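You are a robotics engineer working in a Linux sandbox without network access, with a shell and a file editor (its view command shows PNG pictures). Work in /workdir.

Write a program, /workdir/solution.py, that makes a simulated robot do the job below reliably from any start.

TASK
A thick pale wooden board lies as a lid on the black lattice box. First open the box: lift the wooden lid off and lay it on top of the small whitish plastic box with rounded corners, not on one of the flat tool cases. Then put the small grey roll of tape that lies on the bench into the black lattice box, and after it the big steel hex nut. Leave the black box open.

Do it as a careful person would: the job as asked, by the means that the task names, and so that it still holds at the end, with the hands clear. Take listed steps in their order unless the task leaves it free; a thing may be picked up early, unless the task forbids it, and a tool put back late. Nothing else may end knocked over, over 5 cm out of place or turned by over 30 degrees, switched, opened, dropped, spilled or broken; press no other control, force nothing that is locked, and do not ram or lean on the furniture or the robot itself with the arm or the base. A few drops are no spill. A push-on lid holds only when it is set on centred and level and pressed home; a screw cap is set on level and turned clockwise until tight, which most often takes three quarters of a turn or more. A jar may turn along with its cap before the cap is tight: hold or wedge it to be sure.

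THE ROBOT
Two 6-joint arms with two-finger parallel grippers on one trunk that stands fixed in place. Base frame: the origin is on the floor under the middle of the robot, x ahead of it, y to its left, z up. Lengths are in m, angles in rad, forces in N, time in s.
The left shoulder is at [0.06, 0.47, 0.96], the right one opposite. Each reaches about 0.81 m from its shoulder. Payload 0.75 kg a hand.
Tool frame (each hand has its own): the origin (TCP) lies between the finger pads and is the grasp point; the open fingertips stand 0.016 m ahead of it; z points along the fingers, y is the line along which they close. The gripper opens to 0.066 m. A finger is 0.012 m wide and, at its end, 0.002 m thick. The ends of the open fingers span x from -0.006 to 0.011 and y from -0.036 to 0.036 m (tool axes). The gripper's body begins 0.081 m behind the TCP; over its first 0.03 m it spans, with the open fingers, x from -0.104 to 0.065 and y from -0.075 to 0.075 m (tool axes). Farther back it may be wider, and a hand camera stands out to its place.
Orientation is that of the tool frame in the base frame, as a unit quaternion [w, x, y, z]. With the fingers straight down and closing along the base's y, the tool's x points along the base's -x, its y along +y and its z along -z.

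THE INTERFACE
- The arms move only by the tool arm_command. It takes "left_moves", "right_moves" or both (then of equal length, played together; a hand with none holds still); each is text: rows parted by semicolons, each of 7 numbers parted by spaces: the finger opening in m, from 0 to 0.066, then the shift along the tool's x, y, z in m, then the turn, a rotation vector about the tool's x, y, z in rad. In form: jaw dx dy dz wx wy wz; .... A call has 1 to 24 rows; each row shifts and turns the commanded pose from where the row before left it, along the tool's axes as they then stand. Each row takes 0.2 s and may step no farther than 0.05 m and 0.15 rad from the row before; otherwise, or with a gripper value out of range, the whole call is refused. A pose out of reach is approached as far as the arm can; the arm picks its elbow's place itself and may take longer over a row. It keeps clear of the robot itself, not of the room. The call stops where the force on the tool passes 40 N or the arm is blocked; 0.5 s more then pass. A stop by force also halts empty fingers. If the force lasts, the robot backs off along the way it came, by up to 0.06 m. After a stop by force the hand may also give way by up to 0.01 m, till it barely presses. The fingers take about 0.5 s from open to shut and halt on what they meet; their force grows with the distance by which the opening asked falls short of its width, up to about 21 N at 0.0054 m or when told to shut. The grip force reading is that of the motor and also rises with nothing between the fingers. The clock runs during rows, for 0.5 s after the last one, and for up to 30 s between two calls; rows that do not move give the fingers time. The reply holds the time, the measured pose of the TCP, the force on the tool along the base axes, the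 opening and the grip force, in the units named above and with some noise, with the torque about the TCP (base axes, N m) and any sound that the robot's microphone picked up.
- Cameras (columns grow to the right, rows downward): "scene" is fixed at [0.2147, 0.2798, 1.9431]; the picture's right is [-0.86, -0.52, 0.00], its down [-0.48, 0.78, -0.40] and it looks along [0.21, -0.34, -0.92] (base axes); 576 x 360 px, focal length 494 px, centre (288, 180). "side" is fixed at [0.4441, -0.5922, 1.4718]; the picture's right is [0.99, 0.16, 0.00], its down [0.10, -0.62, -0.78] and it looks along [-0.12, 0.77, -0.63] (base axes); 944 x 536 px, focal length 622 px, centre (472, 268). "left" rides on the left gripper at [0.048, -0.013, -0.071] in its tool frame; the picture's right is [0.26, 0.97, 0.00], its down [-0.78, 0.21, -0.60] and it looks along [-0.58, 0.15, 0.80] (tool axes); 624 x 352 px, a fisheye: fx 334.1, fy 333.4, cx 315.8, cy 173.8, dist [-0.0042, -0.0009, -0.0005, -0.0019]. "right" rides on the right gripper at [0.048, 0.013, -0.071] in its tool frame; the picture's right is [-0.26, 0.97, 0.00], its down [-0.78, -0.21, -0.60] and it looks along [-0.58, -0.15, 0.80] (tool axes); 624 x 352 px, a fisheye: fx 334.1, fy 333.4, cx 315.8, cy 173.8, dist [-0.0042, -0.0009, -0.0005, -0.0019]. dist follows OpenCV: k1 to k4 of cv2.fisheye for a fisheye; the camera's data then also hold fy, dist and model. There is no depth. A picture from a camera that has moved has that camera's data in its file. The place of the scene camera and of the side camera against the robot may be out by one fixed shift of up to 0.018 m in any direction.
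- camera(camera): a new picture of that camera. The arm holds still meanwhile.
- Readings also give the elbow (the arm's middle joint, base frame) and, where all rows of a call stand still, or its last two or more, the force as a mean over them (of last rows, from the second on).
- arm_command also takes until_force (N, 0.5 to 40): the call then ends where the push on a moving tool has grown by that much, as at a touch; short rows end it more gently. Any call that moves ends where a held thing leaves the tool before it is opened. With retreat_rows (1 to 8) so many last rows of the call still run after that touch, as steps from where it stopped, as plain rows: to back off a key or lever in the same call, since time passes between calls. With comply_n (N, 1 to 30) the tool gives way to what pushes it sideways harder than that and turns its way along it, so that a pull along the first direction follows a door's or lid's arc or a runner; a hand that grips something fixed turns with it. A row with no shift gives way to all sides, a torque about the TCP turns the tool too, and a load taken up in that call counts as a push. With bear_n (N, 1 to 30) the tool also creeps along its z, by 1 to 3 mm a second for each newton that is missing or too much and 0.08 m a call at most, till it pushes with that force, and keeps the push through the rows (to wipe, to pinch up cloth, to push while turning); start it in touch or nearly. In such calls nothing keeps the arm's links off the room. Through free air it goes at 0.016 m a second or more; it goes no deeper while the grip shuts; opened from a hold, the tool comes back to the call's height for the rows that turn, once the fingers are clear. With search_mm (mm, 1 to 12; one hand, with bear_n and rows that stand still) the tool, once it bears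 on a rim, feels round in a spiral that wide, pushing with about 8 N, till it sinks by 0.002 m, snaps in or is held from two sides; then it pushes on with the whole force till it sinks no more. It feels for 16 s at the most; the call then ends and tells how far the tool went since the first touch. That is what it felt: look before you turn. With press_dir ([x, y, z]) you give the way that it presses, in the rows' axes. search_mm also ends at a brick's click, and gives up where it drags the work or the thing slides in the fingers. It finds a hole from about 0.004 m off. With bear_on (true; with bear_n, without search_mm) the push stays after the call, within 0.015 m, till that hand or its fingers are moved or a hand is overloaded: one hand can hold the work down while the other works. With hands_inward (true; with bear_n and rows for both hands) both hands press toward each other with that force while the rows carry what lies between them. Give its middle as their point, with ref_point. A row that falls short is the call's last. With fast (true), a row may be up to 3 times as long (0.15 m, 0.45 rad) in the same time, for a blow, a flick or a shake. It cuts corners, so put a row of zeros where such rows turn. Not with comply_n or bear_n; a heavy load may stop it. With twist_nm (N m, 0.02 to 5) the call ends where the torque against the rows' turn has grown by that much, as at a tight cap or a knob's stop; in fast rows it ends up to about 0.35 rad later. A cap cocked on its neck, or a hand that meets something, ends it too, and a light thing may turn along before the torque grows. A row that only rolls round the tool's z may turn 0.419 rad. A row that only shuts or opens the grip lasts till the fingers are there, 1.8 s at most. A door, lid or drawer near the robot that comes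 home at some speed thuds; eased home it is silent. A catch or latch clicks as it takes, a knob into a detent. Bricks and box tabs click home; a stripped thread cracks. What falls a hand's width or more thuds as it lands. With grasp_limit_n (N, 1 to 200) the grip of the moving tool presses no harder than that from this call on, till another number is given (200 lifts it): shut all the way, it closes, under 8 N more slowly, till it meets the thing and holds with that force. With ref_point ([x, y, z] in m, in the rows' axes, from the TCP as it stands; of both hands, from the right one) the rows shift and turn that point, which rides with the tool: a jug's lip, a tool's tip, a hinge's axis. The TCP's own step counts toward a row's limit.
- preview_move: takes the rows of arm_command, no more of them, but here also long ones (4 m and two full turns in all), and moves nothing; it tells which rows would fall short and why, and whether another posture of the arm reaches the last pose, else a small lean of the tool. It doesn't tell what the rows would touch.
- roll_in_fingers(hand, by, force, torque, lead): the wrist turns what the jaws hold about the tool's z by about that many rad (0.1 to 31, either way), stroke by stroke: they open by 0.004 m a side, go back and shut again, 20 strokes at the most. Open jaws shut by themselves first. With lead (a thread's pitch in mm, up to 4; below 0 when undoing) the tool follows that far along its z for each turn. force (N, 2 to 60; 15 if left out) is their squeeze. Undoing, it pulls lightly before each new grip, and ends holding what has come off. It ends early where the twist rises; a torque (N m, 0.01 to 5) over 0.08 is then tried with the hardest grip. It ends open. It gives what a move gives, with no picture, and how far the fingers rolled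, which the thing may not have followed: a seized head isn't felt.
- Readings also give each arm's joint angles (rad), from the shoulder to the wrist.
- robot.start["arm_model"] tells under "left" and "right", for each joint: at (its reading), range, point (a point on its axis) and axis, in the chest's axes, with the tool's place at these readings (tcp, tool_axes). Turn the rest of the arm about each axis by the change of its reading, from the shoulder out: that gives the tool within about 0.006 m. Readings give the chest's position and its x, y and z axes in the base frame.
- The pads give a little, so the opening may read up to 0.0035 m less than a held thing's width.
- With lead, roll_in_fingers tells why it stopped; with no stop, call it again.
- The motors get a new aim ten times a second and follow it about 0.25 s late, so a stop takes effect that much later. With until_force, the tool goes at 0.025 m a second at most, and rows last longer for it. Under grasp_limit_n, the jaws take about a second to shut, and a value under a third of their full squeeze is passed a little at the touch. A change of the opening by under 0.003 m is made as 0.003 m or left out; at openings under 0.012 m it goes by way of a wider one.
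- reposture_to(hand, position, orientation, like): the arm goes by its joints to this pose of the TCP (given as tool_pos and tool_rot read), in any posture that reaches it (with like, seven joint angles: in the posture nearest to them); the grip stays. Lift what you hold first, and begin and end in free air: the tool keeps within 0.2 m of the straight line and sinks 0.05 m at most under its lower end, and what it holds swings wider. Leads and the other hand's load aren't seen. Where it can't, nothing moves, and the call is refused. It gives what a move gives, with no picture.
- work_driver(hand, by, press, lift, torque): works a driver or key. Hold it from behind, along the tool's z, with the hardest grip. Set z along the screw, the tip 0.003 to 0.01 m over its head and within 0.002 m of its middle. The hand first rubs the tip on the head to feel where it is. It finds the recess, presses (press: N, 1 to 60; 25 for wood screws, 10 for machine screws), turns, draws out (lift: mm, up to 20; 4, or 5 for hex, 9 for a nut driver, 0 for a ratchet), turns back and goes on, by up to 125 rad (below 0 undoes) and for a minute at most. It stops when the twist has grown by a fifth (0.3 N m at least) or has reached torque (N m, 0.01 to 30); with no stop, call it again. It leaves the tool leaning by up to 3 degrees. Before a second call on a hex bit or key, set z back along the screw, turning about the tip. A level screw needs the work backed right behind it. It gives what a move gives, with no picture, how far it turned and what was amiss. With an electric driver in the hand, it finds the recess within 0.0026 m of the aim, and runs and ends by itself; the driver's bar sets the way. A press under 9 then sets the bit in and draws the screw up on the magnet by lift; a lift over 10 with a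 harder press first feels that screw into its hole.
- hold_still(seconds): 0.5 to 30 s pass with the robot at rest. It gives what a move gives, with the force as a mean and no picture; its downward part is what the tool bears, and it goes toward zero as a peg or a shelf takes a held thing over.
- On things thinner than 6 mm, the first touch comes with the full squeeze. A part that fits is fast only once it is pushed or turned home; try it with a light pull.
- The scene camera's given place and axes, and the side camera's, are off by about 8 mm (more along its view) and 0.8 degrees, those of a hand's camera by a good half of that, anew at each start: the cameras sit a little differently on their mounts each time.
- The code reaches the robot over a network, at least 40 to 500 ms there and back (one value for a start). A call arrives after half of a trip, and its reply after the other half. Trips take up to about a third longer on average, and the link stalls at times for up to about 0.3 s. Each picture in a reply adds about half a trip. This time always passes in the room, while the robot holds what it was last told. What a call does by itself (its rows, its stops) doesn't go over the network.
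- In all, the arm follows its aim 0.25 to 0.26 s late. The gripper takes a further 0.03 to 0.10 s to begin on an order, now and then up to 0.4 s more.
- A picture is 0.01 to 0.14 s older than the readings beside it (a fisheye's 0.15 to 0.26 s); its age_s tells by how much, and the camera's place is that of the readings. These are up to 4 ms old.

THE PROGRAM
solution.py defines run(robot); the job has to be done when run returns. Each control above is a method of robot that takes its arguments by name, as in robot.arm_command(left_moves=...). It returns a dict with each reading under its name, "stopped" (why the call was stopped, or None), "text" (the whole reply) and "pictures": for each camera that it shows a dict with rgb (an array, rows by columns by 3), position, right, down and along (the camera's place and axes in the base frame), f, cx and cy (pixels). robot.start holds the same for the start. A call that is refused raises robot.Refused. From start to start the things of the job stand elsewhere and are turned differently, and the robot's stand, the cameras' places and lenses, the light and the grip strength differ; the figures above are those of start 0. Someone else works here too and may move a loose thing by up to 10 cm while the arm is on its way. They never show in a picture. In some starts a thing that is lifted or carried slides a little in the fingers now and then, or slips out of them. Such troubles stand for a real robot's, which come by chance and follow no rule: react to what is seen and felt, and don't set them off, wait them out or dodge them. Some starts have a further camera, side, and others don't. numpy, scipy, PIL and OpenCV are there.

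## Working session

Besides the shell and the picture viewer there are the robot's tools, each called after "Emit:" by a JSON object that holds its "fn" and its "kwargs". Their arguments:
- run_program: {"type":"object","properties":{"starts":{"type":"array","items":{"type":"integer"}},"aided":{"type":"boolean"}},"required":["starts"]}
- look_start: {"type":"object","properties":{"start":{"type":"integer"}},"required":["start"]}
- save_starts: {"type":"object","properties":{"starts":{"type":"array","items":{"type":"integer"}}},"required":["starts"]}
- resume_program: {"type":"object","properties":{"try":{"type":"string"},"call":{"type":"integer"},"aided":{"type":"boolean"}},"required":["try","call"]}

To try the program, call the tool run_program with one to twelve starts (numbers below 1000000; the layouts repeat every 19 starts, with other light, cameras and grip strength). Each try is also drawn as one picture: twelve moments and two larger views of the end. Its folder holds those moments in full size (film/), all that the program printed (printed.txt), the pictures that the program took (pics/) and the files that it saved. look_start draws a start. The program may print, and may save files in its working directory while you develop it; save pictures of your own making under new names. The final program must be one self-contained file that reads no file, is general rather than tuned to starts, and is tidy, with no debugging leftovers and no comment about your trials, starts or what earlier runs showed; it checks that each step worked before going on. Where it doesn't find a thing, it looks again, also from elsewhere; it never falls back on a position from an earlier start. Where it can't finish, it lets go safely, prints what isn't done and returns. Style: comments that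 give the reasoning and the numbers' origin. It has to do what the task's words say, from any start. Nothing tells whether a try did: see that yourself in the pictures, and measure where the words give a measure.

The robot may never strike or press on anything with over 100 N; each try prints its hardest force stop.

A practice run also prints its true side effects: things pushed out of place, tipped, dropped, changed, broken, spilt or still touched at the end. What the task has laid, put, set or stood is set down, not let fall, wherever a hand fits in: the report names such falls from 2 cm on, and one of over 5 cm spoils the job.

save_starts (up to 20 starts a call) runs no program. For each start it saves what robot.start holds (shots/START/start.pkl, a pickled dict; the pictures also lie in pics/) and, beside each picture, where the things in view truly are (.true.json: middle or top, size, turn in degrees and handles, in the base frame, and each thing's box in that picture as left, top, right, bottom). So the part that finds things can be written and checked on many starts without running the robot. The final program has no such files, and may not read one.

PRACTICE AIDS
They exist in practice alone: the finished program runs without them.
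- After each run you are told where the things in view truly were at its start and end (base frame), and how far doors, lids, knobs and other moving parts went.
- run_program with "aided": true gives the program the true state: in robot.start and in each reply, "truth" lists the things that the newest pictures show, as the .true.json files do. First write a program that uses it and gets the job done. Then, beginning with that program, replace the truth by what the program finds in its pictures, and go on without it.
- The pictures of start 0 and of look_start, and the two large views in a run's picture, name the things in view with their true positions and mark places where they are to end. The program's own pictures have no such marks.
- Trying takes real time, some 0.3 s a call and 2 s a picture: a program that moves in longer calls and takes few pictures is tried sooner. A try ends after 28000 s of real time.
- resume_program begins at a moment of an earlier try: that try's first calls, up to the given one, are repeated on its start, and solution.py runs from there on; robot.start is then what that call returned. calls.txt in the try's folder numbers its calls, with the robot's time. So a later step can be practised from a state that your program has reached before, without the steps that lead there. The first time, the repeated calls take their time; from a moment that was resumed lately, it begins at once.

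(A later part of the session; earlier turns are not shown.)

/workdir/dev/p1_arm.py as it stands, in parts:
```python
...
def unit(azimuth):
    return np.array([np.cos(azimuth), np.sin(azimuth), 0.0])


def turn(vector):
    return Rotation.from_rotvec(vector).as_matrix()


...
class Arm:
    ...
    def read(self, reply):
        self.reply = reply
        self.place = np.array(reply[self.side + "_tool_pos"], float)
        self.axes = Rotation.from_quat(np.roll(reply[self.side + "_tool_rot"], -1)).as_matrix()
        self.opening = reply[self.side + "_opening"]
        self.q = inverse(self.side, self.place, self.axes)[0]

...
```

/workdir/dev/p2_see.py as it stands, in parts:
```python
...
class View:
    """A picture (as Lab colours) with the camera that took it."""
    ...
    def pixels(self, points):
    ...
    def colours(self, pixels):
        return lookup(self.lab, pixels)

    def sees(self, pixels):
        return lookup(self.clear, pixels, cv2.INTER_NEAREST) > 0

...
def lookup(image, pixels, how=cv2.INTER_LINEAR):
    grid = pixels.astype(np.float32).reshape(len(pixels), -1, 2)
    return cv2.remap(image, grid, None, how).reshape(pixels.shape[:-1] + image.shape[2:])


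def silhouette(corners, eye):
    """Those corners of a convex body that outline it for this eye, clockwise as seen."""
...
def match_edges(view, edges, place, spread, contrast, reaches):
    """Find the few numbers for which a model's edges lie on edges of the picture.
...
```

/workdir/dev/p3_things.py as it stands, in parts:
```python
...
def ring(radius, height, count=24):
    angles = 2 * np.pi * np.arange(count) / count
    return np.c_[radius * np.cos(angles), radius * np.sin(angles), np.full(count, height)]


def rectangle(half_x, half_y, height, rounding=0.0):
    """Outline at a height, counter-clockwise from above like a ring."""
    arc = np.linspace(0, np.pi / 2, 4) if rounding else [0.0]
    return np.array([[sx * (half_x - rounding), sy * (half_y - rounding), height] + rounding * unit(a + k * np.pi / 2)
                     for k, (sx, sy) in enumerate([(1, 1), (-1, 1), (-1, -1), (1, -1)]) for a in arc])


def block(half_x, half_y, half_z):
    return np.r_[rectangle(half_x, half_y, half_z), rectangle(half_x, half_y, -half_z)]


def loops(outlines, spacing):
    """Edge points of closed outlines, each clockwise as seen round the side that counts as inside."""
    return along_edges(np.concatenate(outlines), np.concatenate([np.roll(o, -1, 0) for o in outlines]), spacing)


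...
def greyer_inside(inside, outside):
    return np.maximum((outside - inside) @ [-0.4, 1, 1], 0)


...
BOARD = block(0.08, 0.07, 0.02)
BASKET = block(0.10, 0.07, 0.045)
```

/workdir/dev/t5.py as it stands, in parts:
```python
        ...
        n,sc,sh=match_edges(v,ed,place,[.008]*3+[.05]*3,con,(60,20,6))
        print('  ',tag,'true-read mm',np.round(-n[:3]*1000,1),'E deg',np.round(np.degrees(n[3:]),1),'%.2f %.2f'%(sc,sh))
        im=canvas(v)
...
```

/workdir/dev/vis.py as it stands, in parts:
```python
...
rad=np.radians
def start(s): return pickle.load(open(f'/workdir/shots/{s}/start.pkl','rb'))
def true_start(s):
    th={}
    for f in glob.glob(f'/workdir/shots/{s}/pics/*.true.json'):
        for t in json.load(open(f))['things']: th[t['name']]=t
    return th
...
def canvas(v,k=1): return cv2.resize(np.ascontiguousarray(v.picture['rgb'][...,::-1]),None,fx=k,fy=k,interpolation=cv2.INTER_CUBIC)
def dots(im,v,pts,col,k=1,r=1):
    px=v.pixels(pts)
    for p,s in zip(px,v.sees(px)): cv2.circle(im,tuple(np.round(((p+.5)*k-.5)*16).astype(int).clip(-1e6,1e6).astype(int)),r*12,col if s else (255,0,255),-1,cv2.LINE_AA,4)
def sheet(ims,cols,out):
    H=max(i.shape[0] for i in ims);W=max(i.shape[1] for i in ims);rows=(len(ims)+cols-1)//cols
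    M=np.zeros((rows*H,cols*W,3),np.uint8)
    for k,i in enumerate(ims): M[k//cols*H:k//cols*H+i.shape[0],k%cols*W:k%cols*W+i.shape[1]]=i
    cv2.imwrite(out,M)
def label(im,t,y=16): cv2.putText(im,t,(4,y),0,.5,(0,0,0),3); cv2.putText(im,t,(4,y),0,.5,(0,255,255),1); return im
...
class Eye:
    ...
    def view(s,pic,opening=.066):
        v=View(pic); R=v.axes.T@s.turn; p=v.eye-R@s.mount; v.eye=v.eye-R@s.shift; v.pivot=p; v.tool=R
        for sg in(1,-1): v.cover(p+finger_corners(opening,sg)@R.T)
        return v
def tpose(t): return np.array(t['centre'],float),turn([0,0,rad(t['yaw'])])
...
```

```bash
cd /workdir/dev; cat > t6.py <<'E'
exec(open('/workdir/dev/vis.py').read())
for s in (0,19,38,57,3,22,41):
    T=true_start(s); d=start(s); print(s,[ (T[k]['centre'],T[k]['yaw']) for k in('shelf board','plastic basket','screw assortment box','hex nut') if k in T],d['pictures']['scene']['position'],d['pictures']['side']['position'])
ims=[]
X,Y=np.meshgrid(np.arange(.72,.18,-.002),np.arange(.36,-.38,-.002),indexing='ij')
for s in range(19,49):
    v=View(start(s)['pictures']['scene']); px=v.pixels(np.stack([X,Y,X*0+.86],-1)); ims.append(label(np.ascontiguousarray(lookup(v.picture['rgb'],px)[...,::-1]),str(s)))
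sheet(ims,5,'m1.png')
E
python t6.py
```

```text
0 [([0.52, 0.13, 0.92], 90.0), ([0.52, 0.13, 0.855], 0.0), ([0.459, -0.217, 0.855], -176.0), ([0.473, 0.012, 0.816], -152.0)] [0.2147 0.2798 1.9431] [ 0.4441 -0.5922  1.4718]
19 [([0.52, 0.13, 0.92], 90.0), ([0.52, 0.13, 0.855], 0.0), ([0.459, -0.217, 0.855], -176.0), ([0.473, 0.012, 0.816], -152.0)] [0.4336 0.0339 1.7959] [ 0.5157 -0.6     1.5347]
38 [([0.52, 0.13, 0.92], 90.0), ([0.52, 0.13, 0.855], 0.0), ([0.459, -0.217, 0.855], -176.0), ([0.473, 0.012, 0.816], -152.0)] [0.2265 0.4455 1.92  ] [ 0.1724 -0.473   1.6089]
57 [([0.52, 0.13, 0.92], 90.0), ([0.52, 0.13, 0.855], 0.0), ([0.459, -0.217, 0.855], -176.0), ([0.473, 0.012, 0.816], -152.0)] [ 0.1228 -0.0222  1.8884] [ 0.0777 -0.6698  1.8939]
3 [([0.481, 0.127, 0.92], -168.0), ([0.481, 0.127, 0.855], 102.0), ([0.458, -0.156, 0.855], -107.0), ([0.329, 0.154, 0.816], 177.0)] [ 0.5523 -0.165   1.7532] [0.405  0.6489 1.4574]
22 [([0.481, 0.127, 0.92], -168.0), ([0.481, 0.127, 0.855], 102.0), ([0.458, -0.156, 0.855], -107.0), ([0.329, 0.154, 0.816], 177.0)] [ 0.4905 -0.1168  1.7767] [0.712  0.4172 1.5638]
41 [([0.481, 0.127, 0.92], -168.0), ([0.481, 0.127, 0.855], 102.0), ([0.458, -0.156, 0.855], -107.0), ([0.329, 0.154, 0.816], 177.0)] [ 0.3676 -0.0385  1.8033] [0.3861 0.63   1.487 ]
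```

View /workdir/dev/m1.png

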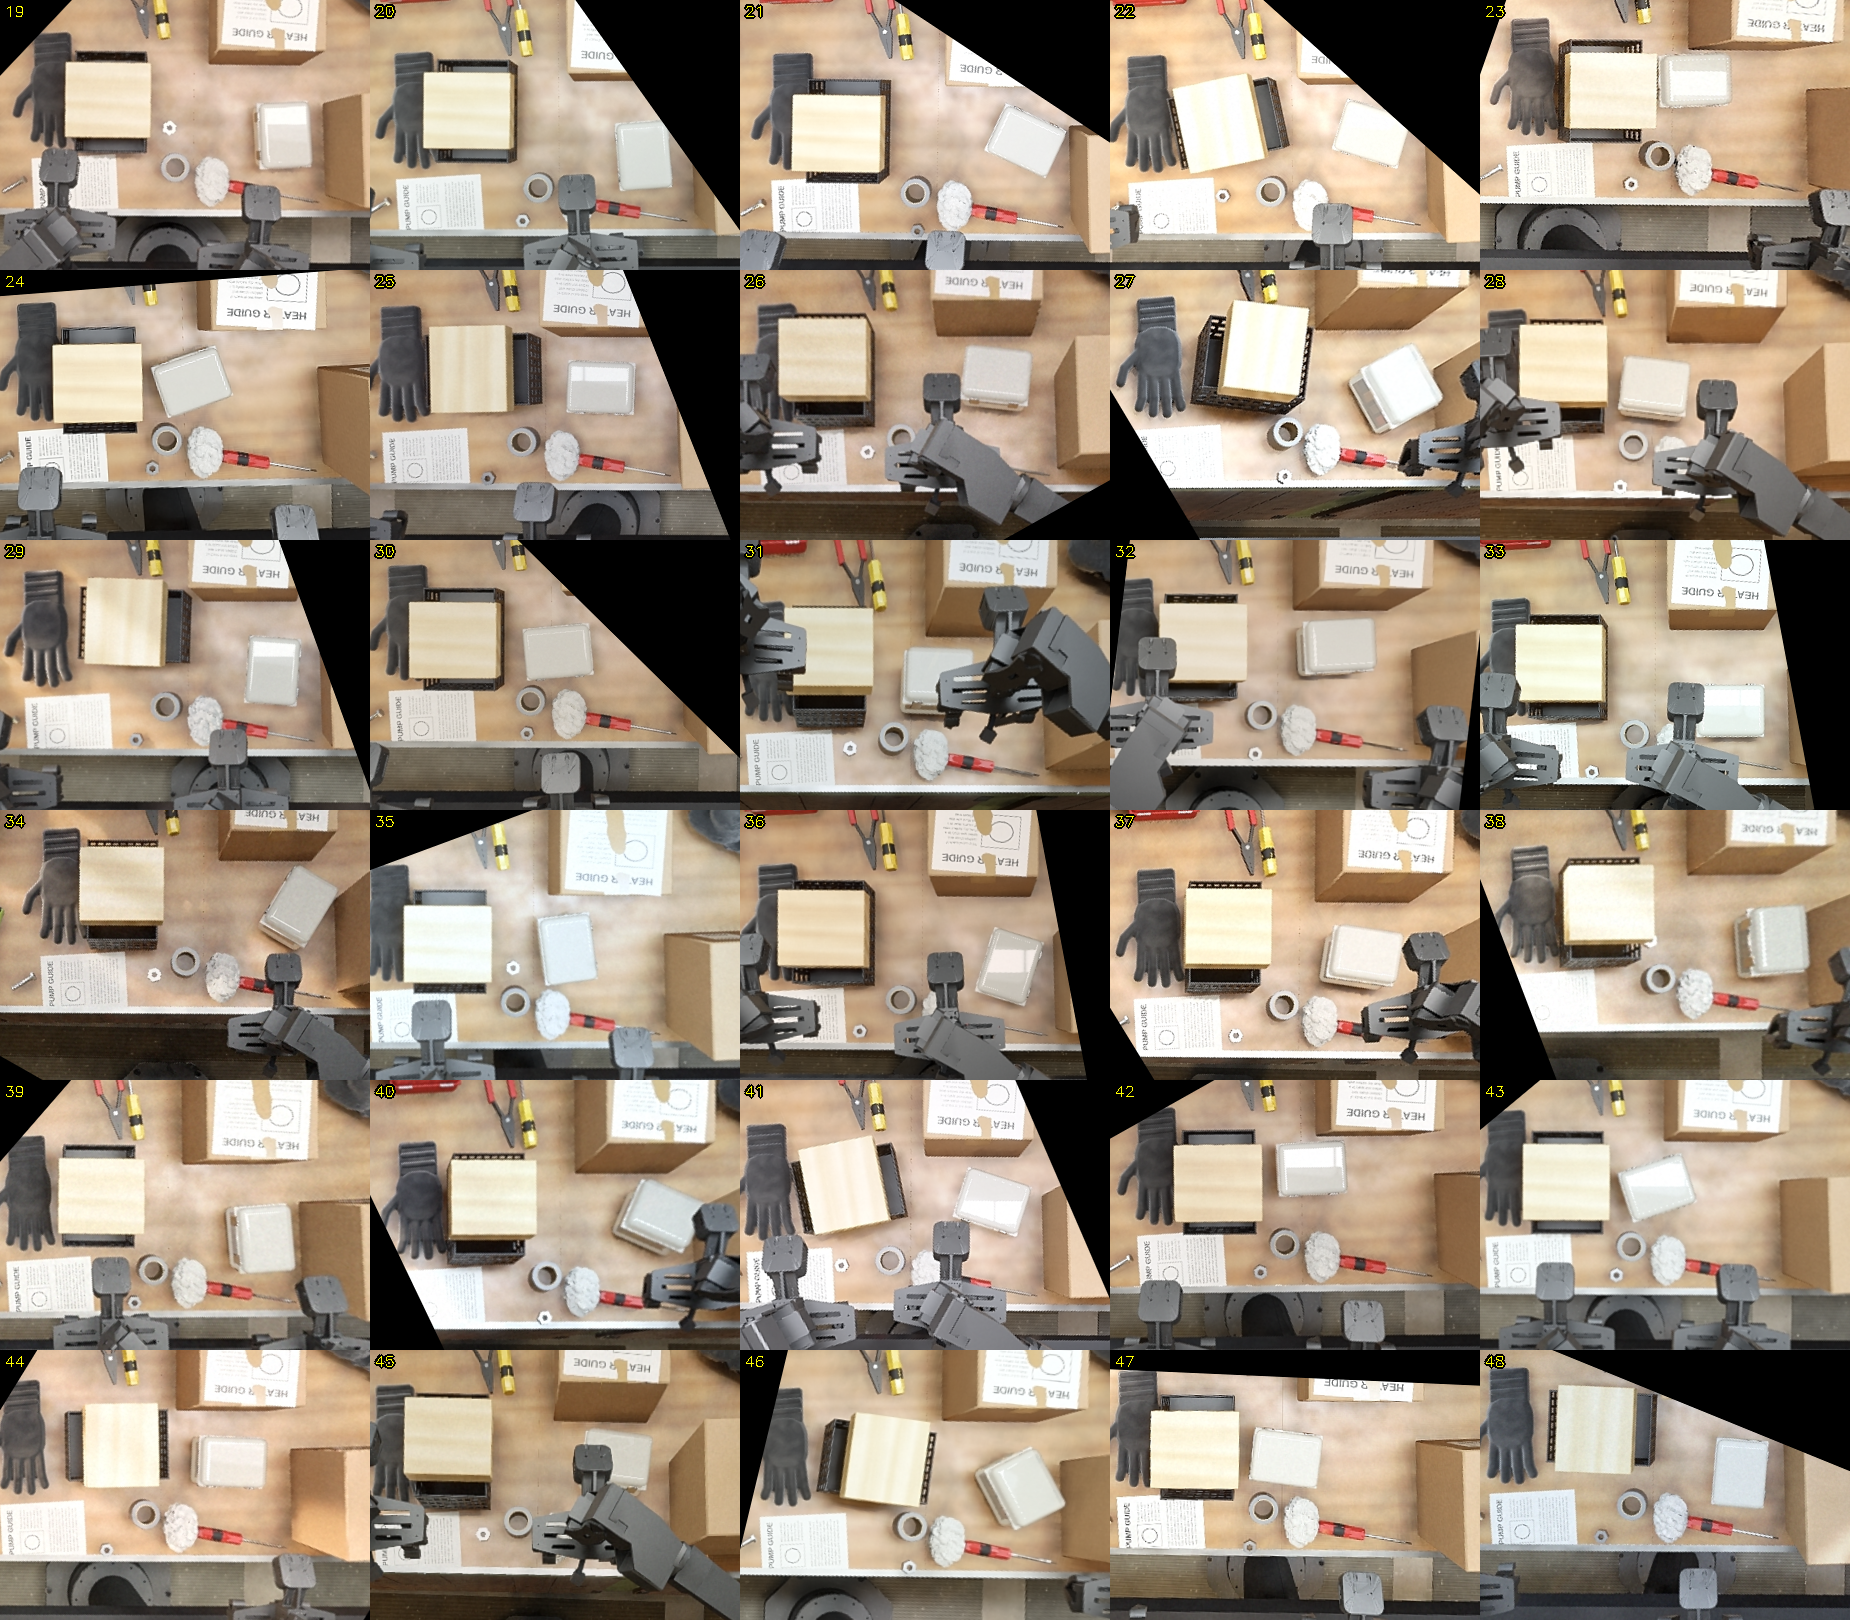

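```bash
cd /workdir/dev; cat >> p3_things.py <<'E'


class Kind:
    """What one sort of thing looks like, in a frame at its middle."""

    def __init__(self, name, body, face, contrast, period, hole=None, outlined=None):
        self.name, self.body, self.contrast = name, body, contrast
        self.period = period        # it looks the same again after this turn; 0 if round
        self.half = np.abs(body).max(0)
        self.face = [face[::-1]] + ([] if hole is None else [hole])     # level outlines seen from above
        self.outlined = outlined    # corners of the part whose silhouette is matched instead
        self.spacing = self.half[0] / 14

    def edges(self, eye):
        return loops(self.face if self.outlined is None else [silhouette(self.outlined, eye)], self.spacing)


LID = np.r_[rectangle(0.065, 0.049, 0.018), rectangle(0.062, 0.046, 0.037, 0.01), rectangle(0.055, 0.039, 0.045, 0.005)]
board = Kind("board", BOARD, BOARD[:4], paler_inside, np.pi)
basket = Kind("black box", BASKET, rectangle(0.102, 0.072, 0.02), dark_inside, np.pi, outlined=BASKET)
white = Kind("white box", block(0.065, 0.052, 0.045), rectangle(0.064, 0.048, 0.028, 0.008), greyer_inside, np.pi, outlined=LID)
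tape = Kind("tape", np.r_[ring(0.03, 0.0175), ring(0.03, -0.0175)], ring(0.03, 0.0175), greyer_inside, 0,
            hole=ring(0.02, 0.0175))
nut = Kind("nut", np.r_[ring(0.015, 0.0065, 6), ring(0.015, -0.0065, 6)], ring(0.015, 0.0065, 6), greyer_inside,
           np.pi / 3, hole=ring(0.006, 0.0065))


def candidates(view, kind, height, low, high, count):
    """The likeliest (x, y, yaw) of a thing with its middle at this height, between two corners.

    The picture is laid flat on the plane of the thing's face, where that has its true size and
    shape whatever the camera, and the outline is tried at every place and turn.
    """
    cell = 0.001 if kind is nut else 0.002
    pad = int(np.hypot(*kind.half[:2]) / cell) + 3
    xs, ys = (np.arange(a - pad * cell, b + pad * cell, cell) for a, b in zip(low, high))
    grid = np.stack(np.meshgrid(xs, ys, [height + kind.face[0][0, 2]], indexing="ij"), -1)[:, :, 0]
    pixels = view.pixels(grid)
    flat, seen = view.colours(pixels), view.sees(pixels)
    maps = []
    for k in range(16):
        step = np.round(2.3 * unit(k * np.pi / 8)[:2]).astype(int)
        contrast = kind.contrast(np.roll(flat, step, (0, 1)), np.roll(flat, -step, (0, 1))).astype(np.float32)
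        known = np.roll(seen, step, (0, 1)) & np.roll(seen, -step, (0, 1))
        maps.append(np.where(known, contrast / (contrast + 8), 0.25).astype(np.float32))
    points, directions = loops(kind.face, 2.5 * kind.spacing)
    facing = np.arctan2(directions[:, 0], -directions[:, 1])
    best = np.zeros((len(xs) - 2 * pad, len(ys) - 2 * pad), np.float32)
    best_yaw = best.copy()
    for yaw in np.arange(0, kind.period + 1e-3, 2 * cell / np.hypot(*kind.half[:2])):
        total = np.zeros_like(best)
        for (i, j), angle in zip(np.round((points @ turn([0, 0, yaw]).T)[:, :2] / cell).astype(int) + pad, facing + yaw):
            total += maps[round(angle * 8 / np.pi) % 16][i:i + best.shape[0], j:j + best.shape[1]]
        best_yaw[total > best] = yaw
        best = np.maximum(best, total)
    found = []
    for _ in range(count):
        i, j = np.unravel_index(best.argmax(), best.shape)
        found.append((xs[i + pad], ys[j + pad], best_yaw[i, j], best[i, j] / len(points)))
        cv2.circle(best, (int(j), int(i)), int(0.6 * kind.half[1] / cell), 0, -1)
    return found
E
cat > t7.py <<'E'
exec(open('/workdir/dev/vis.py').read())
import time
N={'shelf board':board,'screw assortment box':white,'tape roll':tape,'hex nut':nut}
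for s in range(59):
    T=true_start(s%19); v=View(start(s)['pictures'][sys.argv[1]]); out='%2d '%s; t0=time.time()
    for n,k in N.items():
        c=np.array(T[n]['centre']); C=candidates(v,k,c[2],(.2,-.38),(.72,.36),6)
        d=[np.hypot(x-c[0],y-c[1]) for x,y,_,_ in C]; ok=[i for i in range(6) if d[i]<.045]
        i=ok[0] if ok else None; j=[i for i in range(6) if d[i]>.045 and (k is not board or d[i]>.1)]; j=j[0] if j else 5
        out+='| %s '%k.name[:5]+('%d %.2f (%3.0f %3.0f %3.0f)'%(i,C[i][3],(C[i][0]-c[0])*1000,(C[i][1]-c[1])*1000,np.degrees((C[i][2]-rad(T[n]['yaw'])+k.period/2)%(k.period or 1e-9)-k.period/2)) if ok else '-'*20)+' f%.2f'%C[j][3]
    print(out,'%.1f'%(time.time()-t0))
E
python t7.py scene
```

```text
 0 | board 0 0.82 (-10  10   1) f0.53| white 0 0.54 ( 11  21 -88) f0.53| tape 0 0.74 ( -6   8   0) f0.39| nut 0 0.62 ( -7   8 -22) f0.42 0.6
 1 | board 0 0.86 (  0 -15   2) f0.62| white 0 0.67 (  4 -10   2) f0.50| tape 0 0.77 (  2 -14   0) f0.37| nut 0 0.65 (  3 -15 -13) f0.38 0.5
 2 | board 0 0.82 (  6   8   1) f0.52| white 1 0.53 ( 11   3   3) f0.53| tape 0 0.73 (  6   6   0) f0.38| nut 0 0.61 (  8   6  29) f0.40 0.4
 3 | board 0 0.76 (-15 -19   1) f0.55| white 0 0.56 (-18 -20   1) f0.46| tape 0 0.78 (-20 -22   0) f0.43| nut 0 0.70 (-20 -22  20) f0.40 0.5
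 4 | board 0 0.84 ( -8  28   1) f0.53| white 0 0.63 ( -1  23   1) f0.53| tape 0 0.77 ( -8  28   0) f0.39| nut 0 0.70 ( -7  27 -26) f0.40 0.5
 5 | board 0 0.87 (  2  18   1) f0.52| white 0 0.68 (  5  20   2) f0.50| tape 0 0.74 (  2  18   0) f0.39| nut 0 0.65 (  1  18 -21) f0.39 0.6
 6 | board 0 0.81 (  8   8   0) f0.54| white 0 0.59 ( 10   7   0) f0.48| tape 0 0.76 ( 10   6   0) f0.38| nut 0 0.59 ( 10   5  21) f0.42 0.6
 7 | board 0 0.86 (  0 -10  -2) f0.49| white 0 0.63 ( -2   1  -1) f0.53| tape 0 0.78 (  0   0   0) f0.42| nut 0 0.73 (  1  -2 -21) f0.42 0.5
 8 | board 0 0.77 (-29   0  -1) f0.61| white 0 0.66 (-23   7   8) f0.53| tape 0 0.74 (-28   2   0) f0.39| nut 0 0.57 (-28  -1  28) f0.38 0.5
 9 | board 0 0.82 (  6 -10   1) f0.54| white 0 0.61 ( 10  -7  -0) f0.47| tape 0 0.68 (  8  -8   0) f0.36| nut 0 0.53 (  9  -7  18) f0.35 0.5
10 | board 0 0.80 ( -3 -16   1) f0.49| white 0 0.67 (  0  -7   0) f0.54| tape 0 0.74 (  2 -14   0) f0.40| nut 0 0.75 (  4 -15  22) f0.39 0.5
11 | board 0 0.85 (-24   2   1) f0.58| white 0 0.61 (-22   7   0) f0.52| tape 0 0.66 (-20   2   0) f0.35| nut 0 0.65 (-19   1  27) f0.35 0.4
12 | board 0 0.69 ( 12 -28   1) f0.54| white 0 0.52 ( 19 -22   3) f0.50| tape 0 0.73 ( 14 -28   0) f0.42| nut 0 0.58 ( 14 -28 -29) f0.41 0.4
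13 | board 0 0.83 (  6   2  -2) f0.58| white 0 0.66 ( 10  -4   1) f0.52| tape 0 0.75 (  4   2   0) f0.37| nut 0 0.57 (  4   3 -28) f0.43 0.4
14 | board 0 0.77 (  6 -16   1) f0.66| white 4 0.48 ( -9   5 -90) f0.51| tape 0 0.73 (  6 -16   0) f0.41| nut 0 0.56 (  6 -15  30) f0.41 0.4
15 | board 0 0.81 (-14  20   1) f0.51| white 0 0.67 (-12  17  -3) f0.54| tape 0 0.76 (-14  22   0) f0.40| nut 0 0.66 (-14  20  26) f0.37 0.5
16 | board 0 0.87 ( 12   4   1) f0.65| white 0 0.66 ( 16  10   0) f0.52| tape 0 0.79 ( 16   6   0) f0.45| nut 0 0.67 ( 15   6  26) f0.42 0.5
17 | board 0 0.77 ( -4 -12   3) f0.48| white 0 0.64 ( -1  -2  -1) f0.51| tape 0 0.69 (  0 -10   0) f0.41| nut 0 0.68 (  0 -12 -25) f0.43 0.4
18 | board 0 0.83 (  6  -2  -2) f0.49| white 0 0.64 ( -3   3  -2) f0.50| tape 0 0.76 (  2   2   0) f0.38| nut 0 0.71 (  4   3  17) f0.36 0.4
19 | board 0 0.86 ( -6   6   1) f0.49| white 0 0.65 ( -9  17  -1) f0.54| tape 0 0.70 ( -6  10   0) f0.37| nut 0 0.66 ( -6   9  18) f0.36 0.5
20 | board 0 0.86 (  0 -23   2) f0.61| white 0 0.60 (  4 -22   2) f0.52| tape 0 0.74 (  2 -22   0) f0.35| nut 0 0.72 (  3 -24 -24) f0.41 0.5
21 | board 0 0.87 ( -8  10  -2) f0.68| white 0 0.68 (-13  13   0) f0.55| tape 0 0.78 (-10  14   0) f0.43| nut 0 0.55 (-12  16 -26) f0.42 0.4
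22 | board 0 0.80 ( -5  -5  -1) f0.53| white 0 0.60 ( -6  -4   1) f0.50| tape 0 0.79 ( -6  -8   0) f0.37| nut 0 0.76 ( -7  -8  20) f0.37 0.5
23 | board 0 0.82 ( 18  -6   1) f0.57| white 0 0.58 ( 17 -13   1) f0.51| tape 0 0.77 ( 16  -6   0) f0.39| nut 0 0.75 ( 17  -6 -26) f0.41 0.4
24 | board 0 0.87 (-14 -20   1) f0.60| white 0 0.65 (-13 -20   2) f0.48| tape 0 0.78 (-16 -24   0) f0.40| nut 0 0.71 (-17 -25 -21) f0.38 0.4
25 | board 0 0.81 (-16  10   0) f0.59| white 0 0.61 (-18  13   0) f0.50| tape 0 0.76 (-16  14   0) f0.38| nut 0 0.59 (-14  13  21) f0.41 0.4
26 | board 0 0.85 ( -2 -10   1) f0.54| white 0 0.65 (  2  -9  -1) f0.53| tape 0 0.56 (  0  -8   0) f0.45| nut 0 0.64 ( -3  -9 -21) f0.40 0.4
27 | board 0 0.84 ( 11  -2   2) f0.59| white 0 0.64 ( 15  -7  -0) f0.49| tape 0 0.79 ( 12  -2   0) f0.41| nut 0 0.54 ( 12  -3  28) f0.40 0.4
28 | board 0 0.84 (-14   4  -2) f0.60| white 0 0.65 (-12   3  -0) f0.54| tape 0 0.73 (-14   4   0) f0.39| nut 0 0.58 (-15   4  24) f0.44 0.4
29 | board 0 0.82 ( -5 -16  -1) f0.55| white 0 0.62 ( -6 -15   0) f0.51| tape 0 0.75 ( -4 -16   0) f0.39| nut 0 0.71 ( -3 -16  22) f0.36 0.5
30 | board 0 0.84 (  4 -10   1) f0.51| white 0 0.64 (  4  -9  -2) f0.52| tape 0 0.74 (  4  -8   0) f0.38| nut 0 0.69 (  7  -7  22) f0.38 0.5
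31 | board 0 0.69 ( -8   0   1) f0.56| white 0 0.54 (-17  24 -88) f0.50| tape 0 0.75 ( -8   0   0) f0.43| nut 0 0.65 ( -7   1  25) f0.43 0.5
32 | board 0 0.69 (-18   6  -2) f0.52| white 0 0.57 (-18  -4   1) f0.50| tape 0 0.73 (-20   2   0) f0.36| nut 0 0.57 (-19   2 -28) f0.43 0.5
33 | board 0 0.88 ( -8   0   1) f0.52| white 0 0.58 (-11   3   1) f0.55| tape 0 0.69 ( -6   4   0) f0.38| nut 0 0.67 ( -6   4  30) f0.45 0.4
34 | board 0 0.84 (-20 -14   1) f0.64| white 0 0.69 (-26  -7  -3) f0.48| tape 0 0.70 (-18 -12   0) f0.36| nut 0 0.65 (-18 -13  26) f0.42 0.4
35 | board 0 0.85 (-10  18   1) f0.51| white 0 0.63 ( -8  24   0) f0.51| tape 0 0.77 ( -8  20   0) f0.41| nut 0 0.60 ( -9  19  20) f0.37 0.4
36 | board 0 0.87 (  0  -8   1) f0.55| white 0 0.60 ( -1  -2  -1) f0.51| tape 0 0.73 (  2  -6   0) f0.39| nut 0 0.74 (  3  -7 -25) f0.36 0.4
37 | board 0 0.85 ( -6   8   1) f0.63| white 0 0.63 ( -5   3  -2) f0.55| tape 0 0.75 ( -6   8   0) f0.41| nut 0 0.69 ( -5   8  17) f0.40 0.4
38 | board 0 0.77 ( -6  -2   1) f0.50| white 0 0.66 ( -3 -15  -1) f0.53| tape 0 0.75 ( -4  -8   0) f0.40| nut 0 0.46 ( -5  -8  24) f0.40 0.4
39 | board 0 0.79 ( -6   1   2) f0.57| white 0 0.63 ( -2  -2   2) f0.51| tape 0 0.75 ( -4   0   0) f0.39| nut 0 0.63 ( -3  -1 -24) f0.35 0.4
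40 | board 0 0.83 ( -8   2   1) f0.51| white 0 0.60 ( -3   9   3) f0.52| tape 0 0.75 ( -8   2   0) f0.40| nut 0 0.52 ( -6   1  29) f0.47 0.4
41 | board 0 0.84 ( 17  11  -1) f0.50| white 0 0.64 ( 16  16  -1) f0.51| tape 0 0.70 ( 20  14   0) f0.38| nut 0 0.66 ( 20  12  20) f0.35 0.4
42 | board 0 0.85 ( -2  12   1) f0.52| white 0 0.64 (  1  15   1) f0.51| tape 0 0.76 ( -2   8   0) f0.37| nut 0 0.72 ( -3   9 -26) f0.39 0.4
43 | board 0 0.85 ( -6   4   1) f0.48| white 0 0.65 ( -9  10  -1) f0.50| tape 0 0.73 ( -6   6   0) f0.38| nut 0 0.70 ( -4   7  19) f0.38 0.4
44 | board 0 0.79 ( -6  14  -2) f0.59| white 0 0.66 ( -4  23   0) f0.55| tape 0 0.75 ( -2  16   0) f0.37| nut 0 0.57 (  2  13  27) f0.40 0.4
45 | board 0 0.85 ( -6  10  -2) f0.58| white 1 0.50 ( -2  17 -12) f0.52| tape 0 0.70 ( -6  14   0) f0.40| nut 0 0.63 ( -5  15  28) f0.37 0.4
46 | board 0 0.82 (-23  10  -1) f0.61| white 0 0.63 (-23   7  -0) f0.53| tape 0 0.76 (-24  10   0) f0.38| nut 0 0.59 (-23  11  28) f0.36 0.4
47 | board 0 0.88 ( 10   4   1) f0.54| white 0 0.67 (  8   3  -0) f0.56| tape 0 0.78 (  8   2   0) f0.42| nut 0 0.55 (  6   4  12) f0.39 0.4
48 | board 0 0.79 ( 13   8  -1) f0.57| white 0 0.70 ( 14  13   0) f0.50| tape 0 0.77 ( 16  10   0) f0.41| nut 0 0.66 ( 18  11  22) f0.40 0.4
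49 | board 0 0.84 (-18   4   1) f0.61| white 0 0.56 (-12   9  -2) f0.51| tape 0 0.66 (-14   6   0) f0.37| nut 0 0.57 (-15   5  27) f0.40 0.4
50 | board 0 0.86 (  6   2   1) f0.49| white 0 0.66 (  7   4   0) f0.52| tape 0 0.78 (  4   4   0) f0.34| nut 0 0.74 (  6   4  25) f0.40 0.4
51 | board 0 0.84 (  0   4   1) f0.53| white 0 0.64 (  4   2   1) f0.53| tape 0 0.77 (  2   4   0) f0.39| nut 0 0.64 (  2   2 -28) f0.41 0.4
52 | board 0 0.86 ( -4  -4   1) f0.60| white 0 0.65 ( -7  -1   1) f0.51| tape 0 0.76 ( -4  -4   0) f0.38| nut 0 0.52 ( -2  -3  30) f0.36 0.4
53 | board 0 0.83 ( -2 -12   1) f0.61| white 0 0.64 ( -4 -17  -3) f0.52| tape 0 0.73 ( -2 -16   0) f0.38| nut 0 0.68 ( -2 -16  26) f0.41 0.5
54 | board 0 0.78 (-16   8   1) f0.47| white 0 0.60 (-14   8   0) f0.57| tape 0 0.78 (-16   8   0) f0.40| nut 0 0.70 (-17   9  20) f0.39 0.4
55 | board 0 0.88 (  4  -2   1) f0.55| white 0 0.67 (  1   2  -1) f0.52| tape 0 0.75 (  4   0   0) f0.45| nut 0 0.74 (  6  -1 -25) f0.47 0.5
56 | board 0 0.78 (  4   8   1) f0.49| white 0 0.60 (  1   3  -2) f0.49| tape 0 0.77 (  2   6   0) f0.37| nut 0 0.73 (  3   8 -25) f0.35 0.4
57 | board 0 0.86 (-10 -30   1) f0.64| white 2 0.50 ( -7 -29  -5) f0.56| tape 0 0.75 (-10 -28   0) f0.39| nut 0 0.73 (-10 -30  24) f0.39 0.5
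58 | board 0 0.87 (  6  13   2) f0.59| white 0 0.63 (  6   4  -1) f0.59| tape 0 0.75 (  6  10   0) f0.39| nut 0 0.75 (  5  10 -24) f0.39 0.4
```

```bash
cd /workdir/dev; cat > t8.py <<'E'
exec(open('/workdir/dev/vis.py').read())
ims=[]
for s in (0,2,3,6,8,10,12,14,16,18,21,22,27,34,40):
    d=start(s); T=true_start(s%19); e=Eye(d,'right'); v=e.view(d['pictures']['right']); c,A=tpose(T['screw assortment box'])
    def place(n):
        E=turn(n[3:]); return v.pivot+E.T@(c+n[:3]-v.pivot),E.T@A
    n,sc,sh=match_edges(v,white.edges,place,[.005]*3+[.03]*3,greyer_inside,(30,10,5))
    print(s,np.round(-n[:3]*1000,1),np.round(np.degrees(n[3:]),1),'%.2f %.2f'%(sc,sh))
    im=canvas(v,2); p,R=place(n); dots(im,v,p+white.edges((v.eye-p)@R)[0]@R.T,(0,255,0),2)
    dots(im,v,p+np.r_[LID[:4],rectangle(.062,.046,-.045,.01)]@R.T,(0,0,255),2,2)
    x,y=(v.pixels(p[None])[0]*2).astype(int); ims.append(label(im[max(y-190,0):y+190,max(x-190,0):x+190].copy(),str(s)))
sheet(ims,5,'m1.png')
E
python t8.py
```

```text
0 [ 11.   -8.4 -14.3] [ 2.3 -0.  -2.3] 0.67 0.99
2 [-6.8  0.5  4.4] [-0.4 -1.9 -1.6] 0.55 1.00
3 [ 5.3 -0.1 -7.4] [ 0.   0.7 -0.8] 0.64 1.00
6 [ 6.2  0.4 -7.2] [ 2.  -0.4 -0.9] 0.63 1.00
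8 [-0.8  1.4  3.4] [-0.5 -1.7  0.9] 0.66 1.00
10 [ 13.1  -8.6 -22.4] [-0.8  2.4  0.7] 0.77 1.00
12 [ 5.4 -0.1 -9. ] [0.4 1.  2.6] 0.64 1.00
14 [-1.6 -0.3  1.9] [ 1.1 -1.7 -3.4] 0.56 0.90
16 [ 13.6  -4.2 -19.7] [-0.1  0.1  0.5] 0.76 1.00
18 [-4.6  4.6 -4.9] [1.5 0.1 4.4] 0.57 0.92
21 [-8.8  6.4  7.5] [-1.7 -3.7 -1.9] 0.69 0.75
22 [ 6.7 -2.4 -8.4] [-0.2  1.  -1. ] 0.65 1.00
27 [-7.   9.7  4.6] [-1.1 -2.4  0.9] 0.56 1.00
34 [ 3.3 -5.6 -7.5] [-2.6  0.   0.4] 0.48 1.00
40 [ 5.1 -4.1 -1.7] [-0.1 -1.  -0.5] 0.53 0.83
```

View /workdir/dev/m1.png

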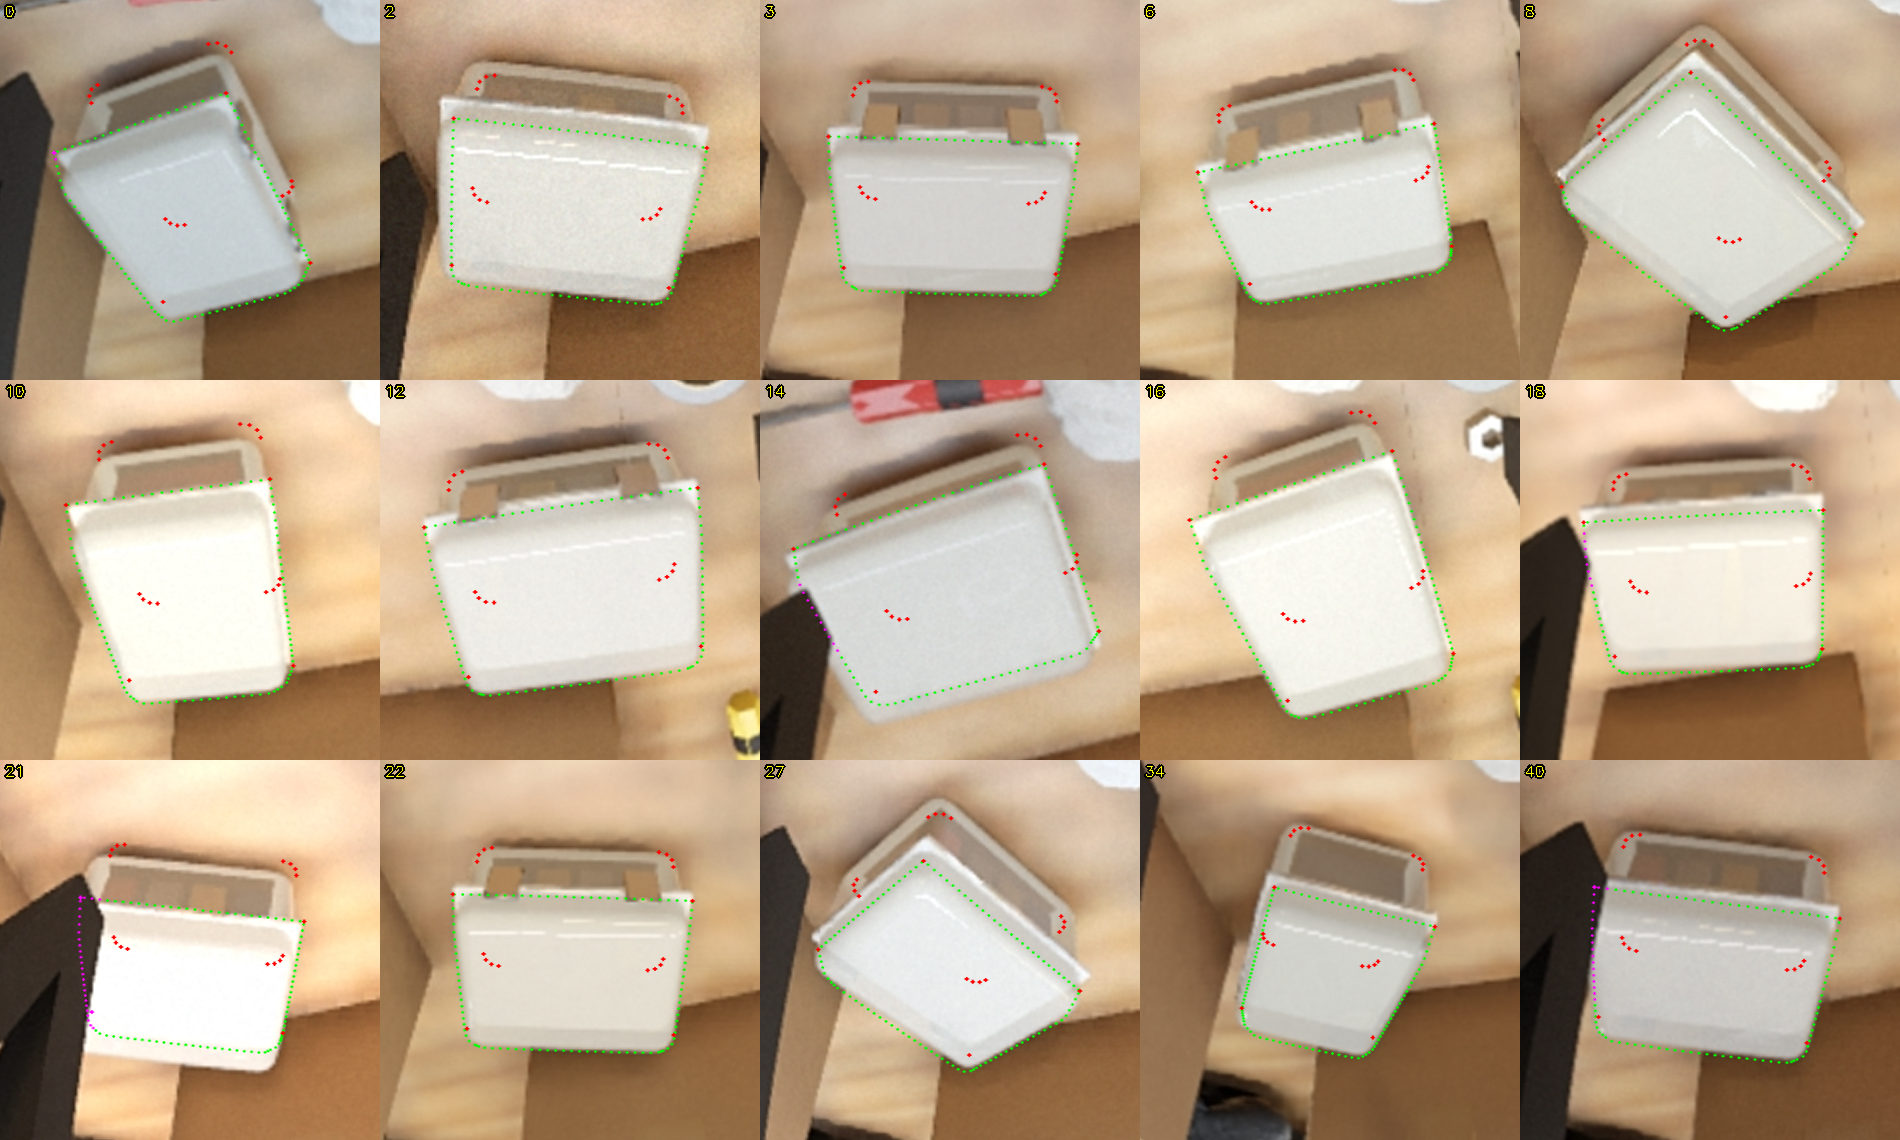

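```bash
cd /workdir/dev; cat > t9.py <<'E'
exec(open('/workdir/dev/vis.py').read())
from scipy.optimize import least_squares
from scipy.sparse import lil_matrix
def lid(P): return np.r_[rectangle(P[0],P[1],P[2]),rectangle(P[3],P[4],.045-P[5],P[5]),rectangle(P[3]-P[5]*.3,P[4]-P[5]*.3,.045-P[5]*.3,P[5]*.7),rectangle(P[3]-P[5],P[4]-P[5],.045,.001)]+[0,P[6],0]
P=np.array([.065,.05,.009,.062,.047,.01,0])
D=[]
for s in range(59):
    d=start(s); T=true_start(s%19); e=Eye(d,'right'); v=e.view(d['pictures']['right']); D.append((s,v,*tpose(T['screw assortment box'])))
def placer(v,c,A):
    def place(n):
        E=turn(n[3:]); return v.pivot+E.T@(c+n[:3]-v.pivot),E.T@A
    return place
for it in range(3):
    O=[]
    for s,v,c,A in D:
        white.outlined=lid(P); pl=placer(v,c,A)
        n,sc,sh=match_edges(v,white.edges,pl,[.007]*3+[.04]*3,greyer_inside,(30,10,5))
        if sc<.58 or sh<.85: continue
        p,R=pl(n); pts,dr=white.edges((v.eye-p)@R); px=v.pixels(p+pts@R.T); t=v.pixels(p+(pts+.001*dr)@R.T)-px; t/=np.linalg.norm(t,axis=1)[:,None]; o=t[:,::-1]*[1,-1]
        off=np.arange(-5,5.01,.25); col=v.colours(px[:,None]+off[:,None]*o[:,None]); g=greyer_inside(col[:,:-8],col[:,8:]); ok=(g.max(1)>7)&v.sees(px)
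        O.append((v,pl,n,(px+off[g.argmax(1)+4,None]*o)[ok]))
    def res(x):
        B=lid(x[:7]); r=[]
        for (v,pl,_,m),n in zip(O,x[7:].reshape(-1,6)):
            p,R=pl(n); rim=silhouette(p+B@R.T,v.eye); a=v.pixels(rim); b=np.roll(a,-1,0); t=(b-a)/(np.linalg.norm(b-a,axis=1)[:,None]+1e-9); o=t[:,::-1]*[1,-1]
            r.append(np.r_[((m[:,None]-a)*o).sum(-1).max(1),n[:3]/.004,n[3:]/.04])
        return np.concatenate(r)
    x0=np.r_[P,np.ravel([o[2] for o in O])]; S=lil_matrix((len(res(x0)),len(x0))); S[:,:7]=1; k=0
    for i,o in enumerate(O): S[k:k+len(o[3])+6,7+6*i:13+6*i]=1; k+=len(o[3])+6
    sol=least_squares(res,x0,jac_sparsity=S,loss='soft_l1',f_scale=.8,x_scale=np.r_[[.002]*7,([.003]*3+[.02]*3)*len(O)],max_nfev=40); P=sol.x[:7]
    N=sol.x[7:].reshape(-1,6); print(len(O),P,np.median(abs(sol.fun)),N.mean(0),N.std(0))
E
time python t9.py
```

```text
44 [0.0675 0.0524 0.0134 0.0654 0.0505 0.0128 0.0033] 0.31159012457361573 [ 0.0013  0.0004  0.0006  0.0095 -0.0028  0.0022] [0.0051 0.004  0.0035 0.0327 0.0392 0.0352]
43 [0.0675 0.0525 0.0134 0.0656 0.0506 0.0129 0.004 ] 0.3005147583599266 [ 0.0012  0.0002  0.0008  0.0083 -0.0035  0.0033] [0.0053 0.004  0.0041 0.0339 0.0391 0.0343]
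43 [0.0675 0.0525 0.0135 0.0655 0.0505 0.0128 0.0039] 0.3050041553665247 [ 0.0013  0.0003  0.0009  0.0087 -0.0039  0.0033] [0.0052 0.004  0.0042 0.0336 0.0393 0.034 ]
real	0m27.437s
user	0m45.867s
sys	0m1.567s
```

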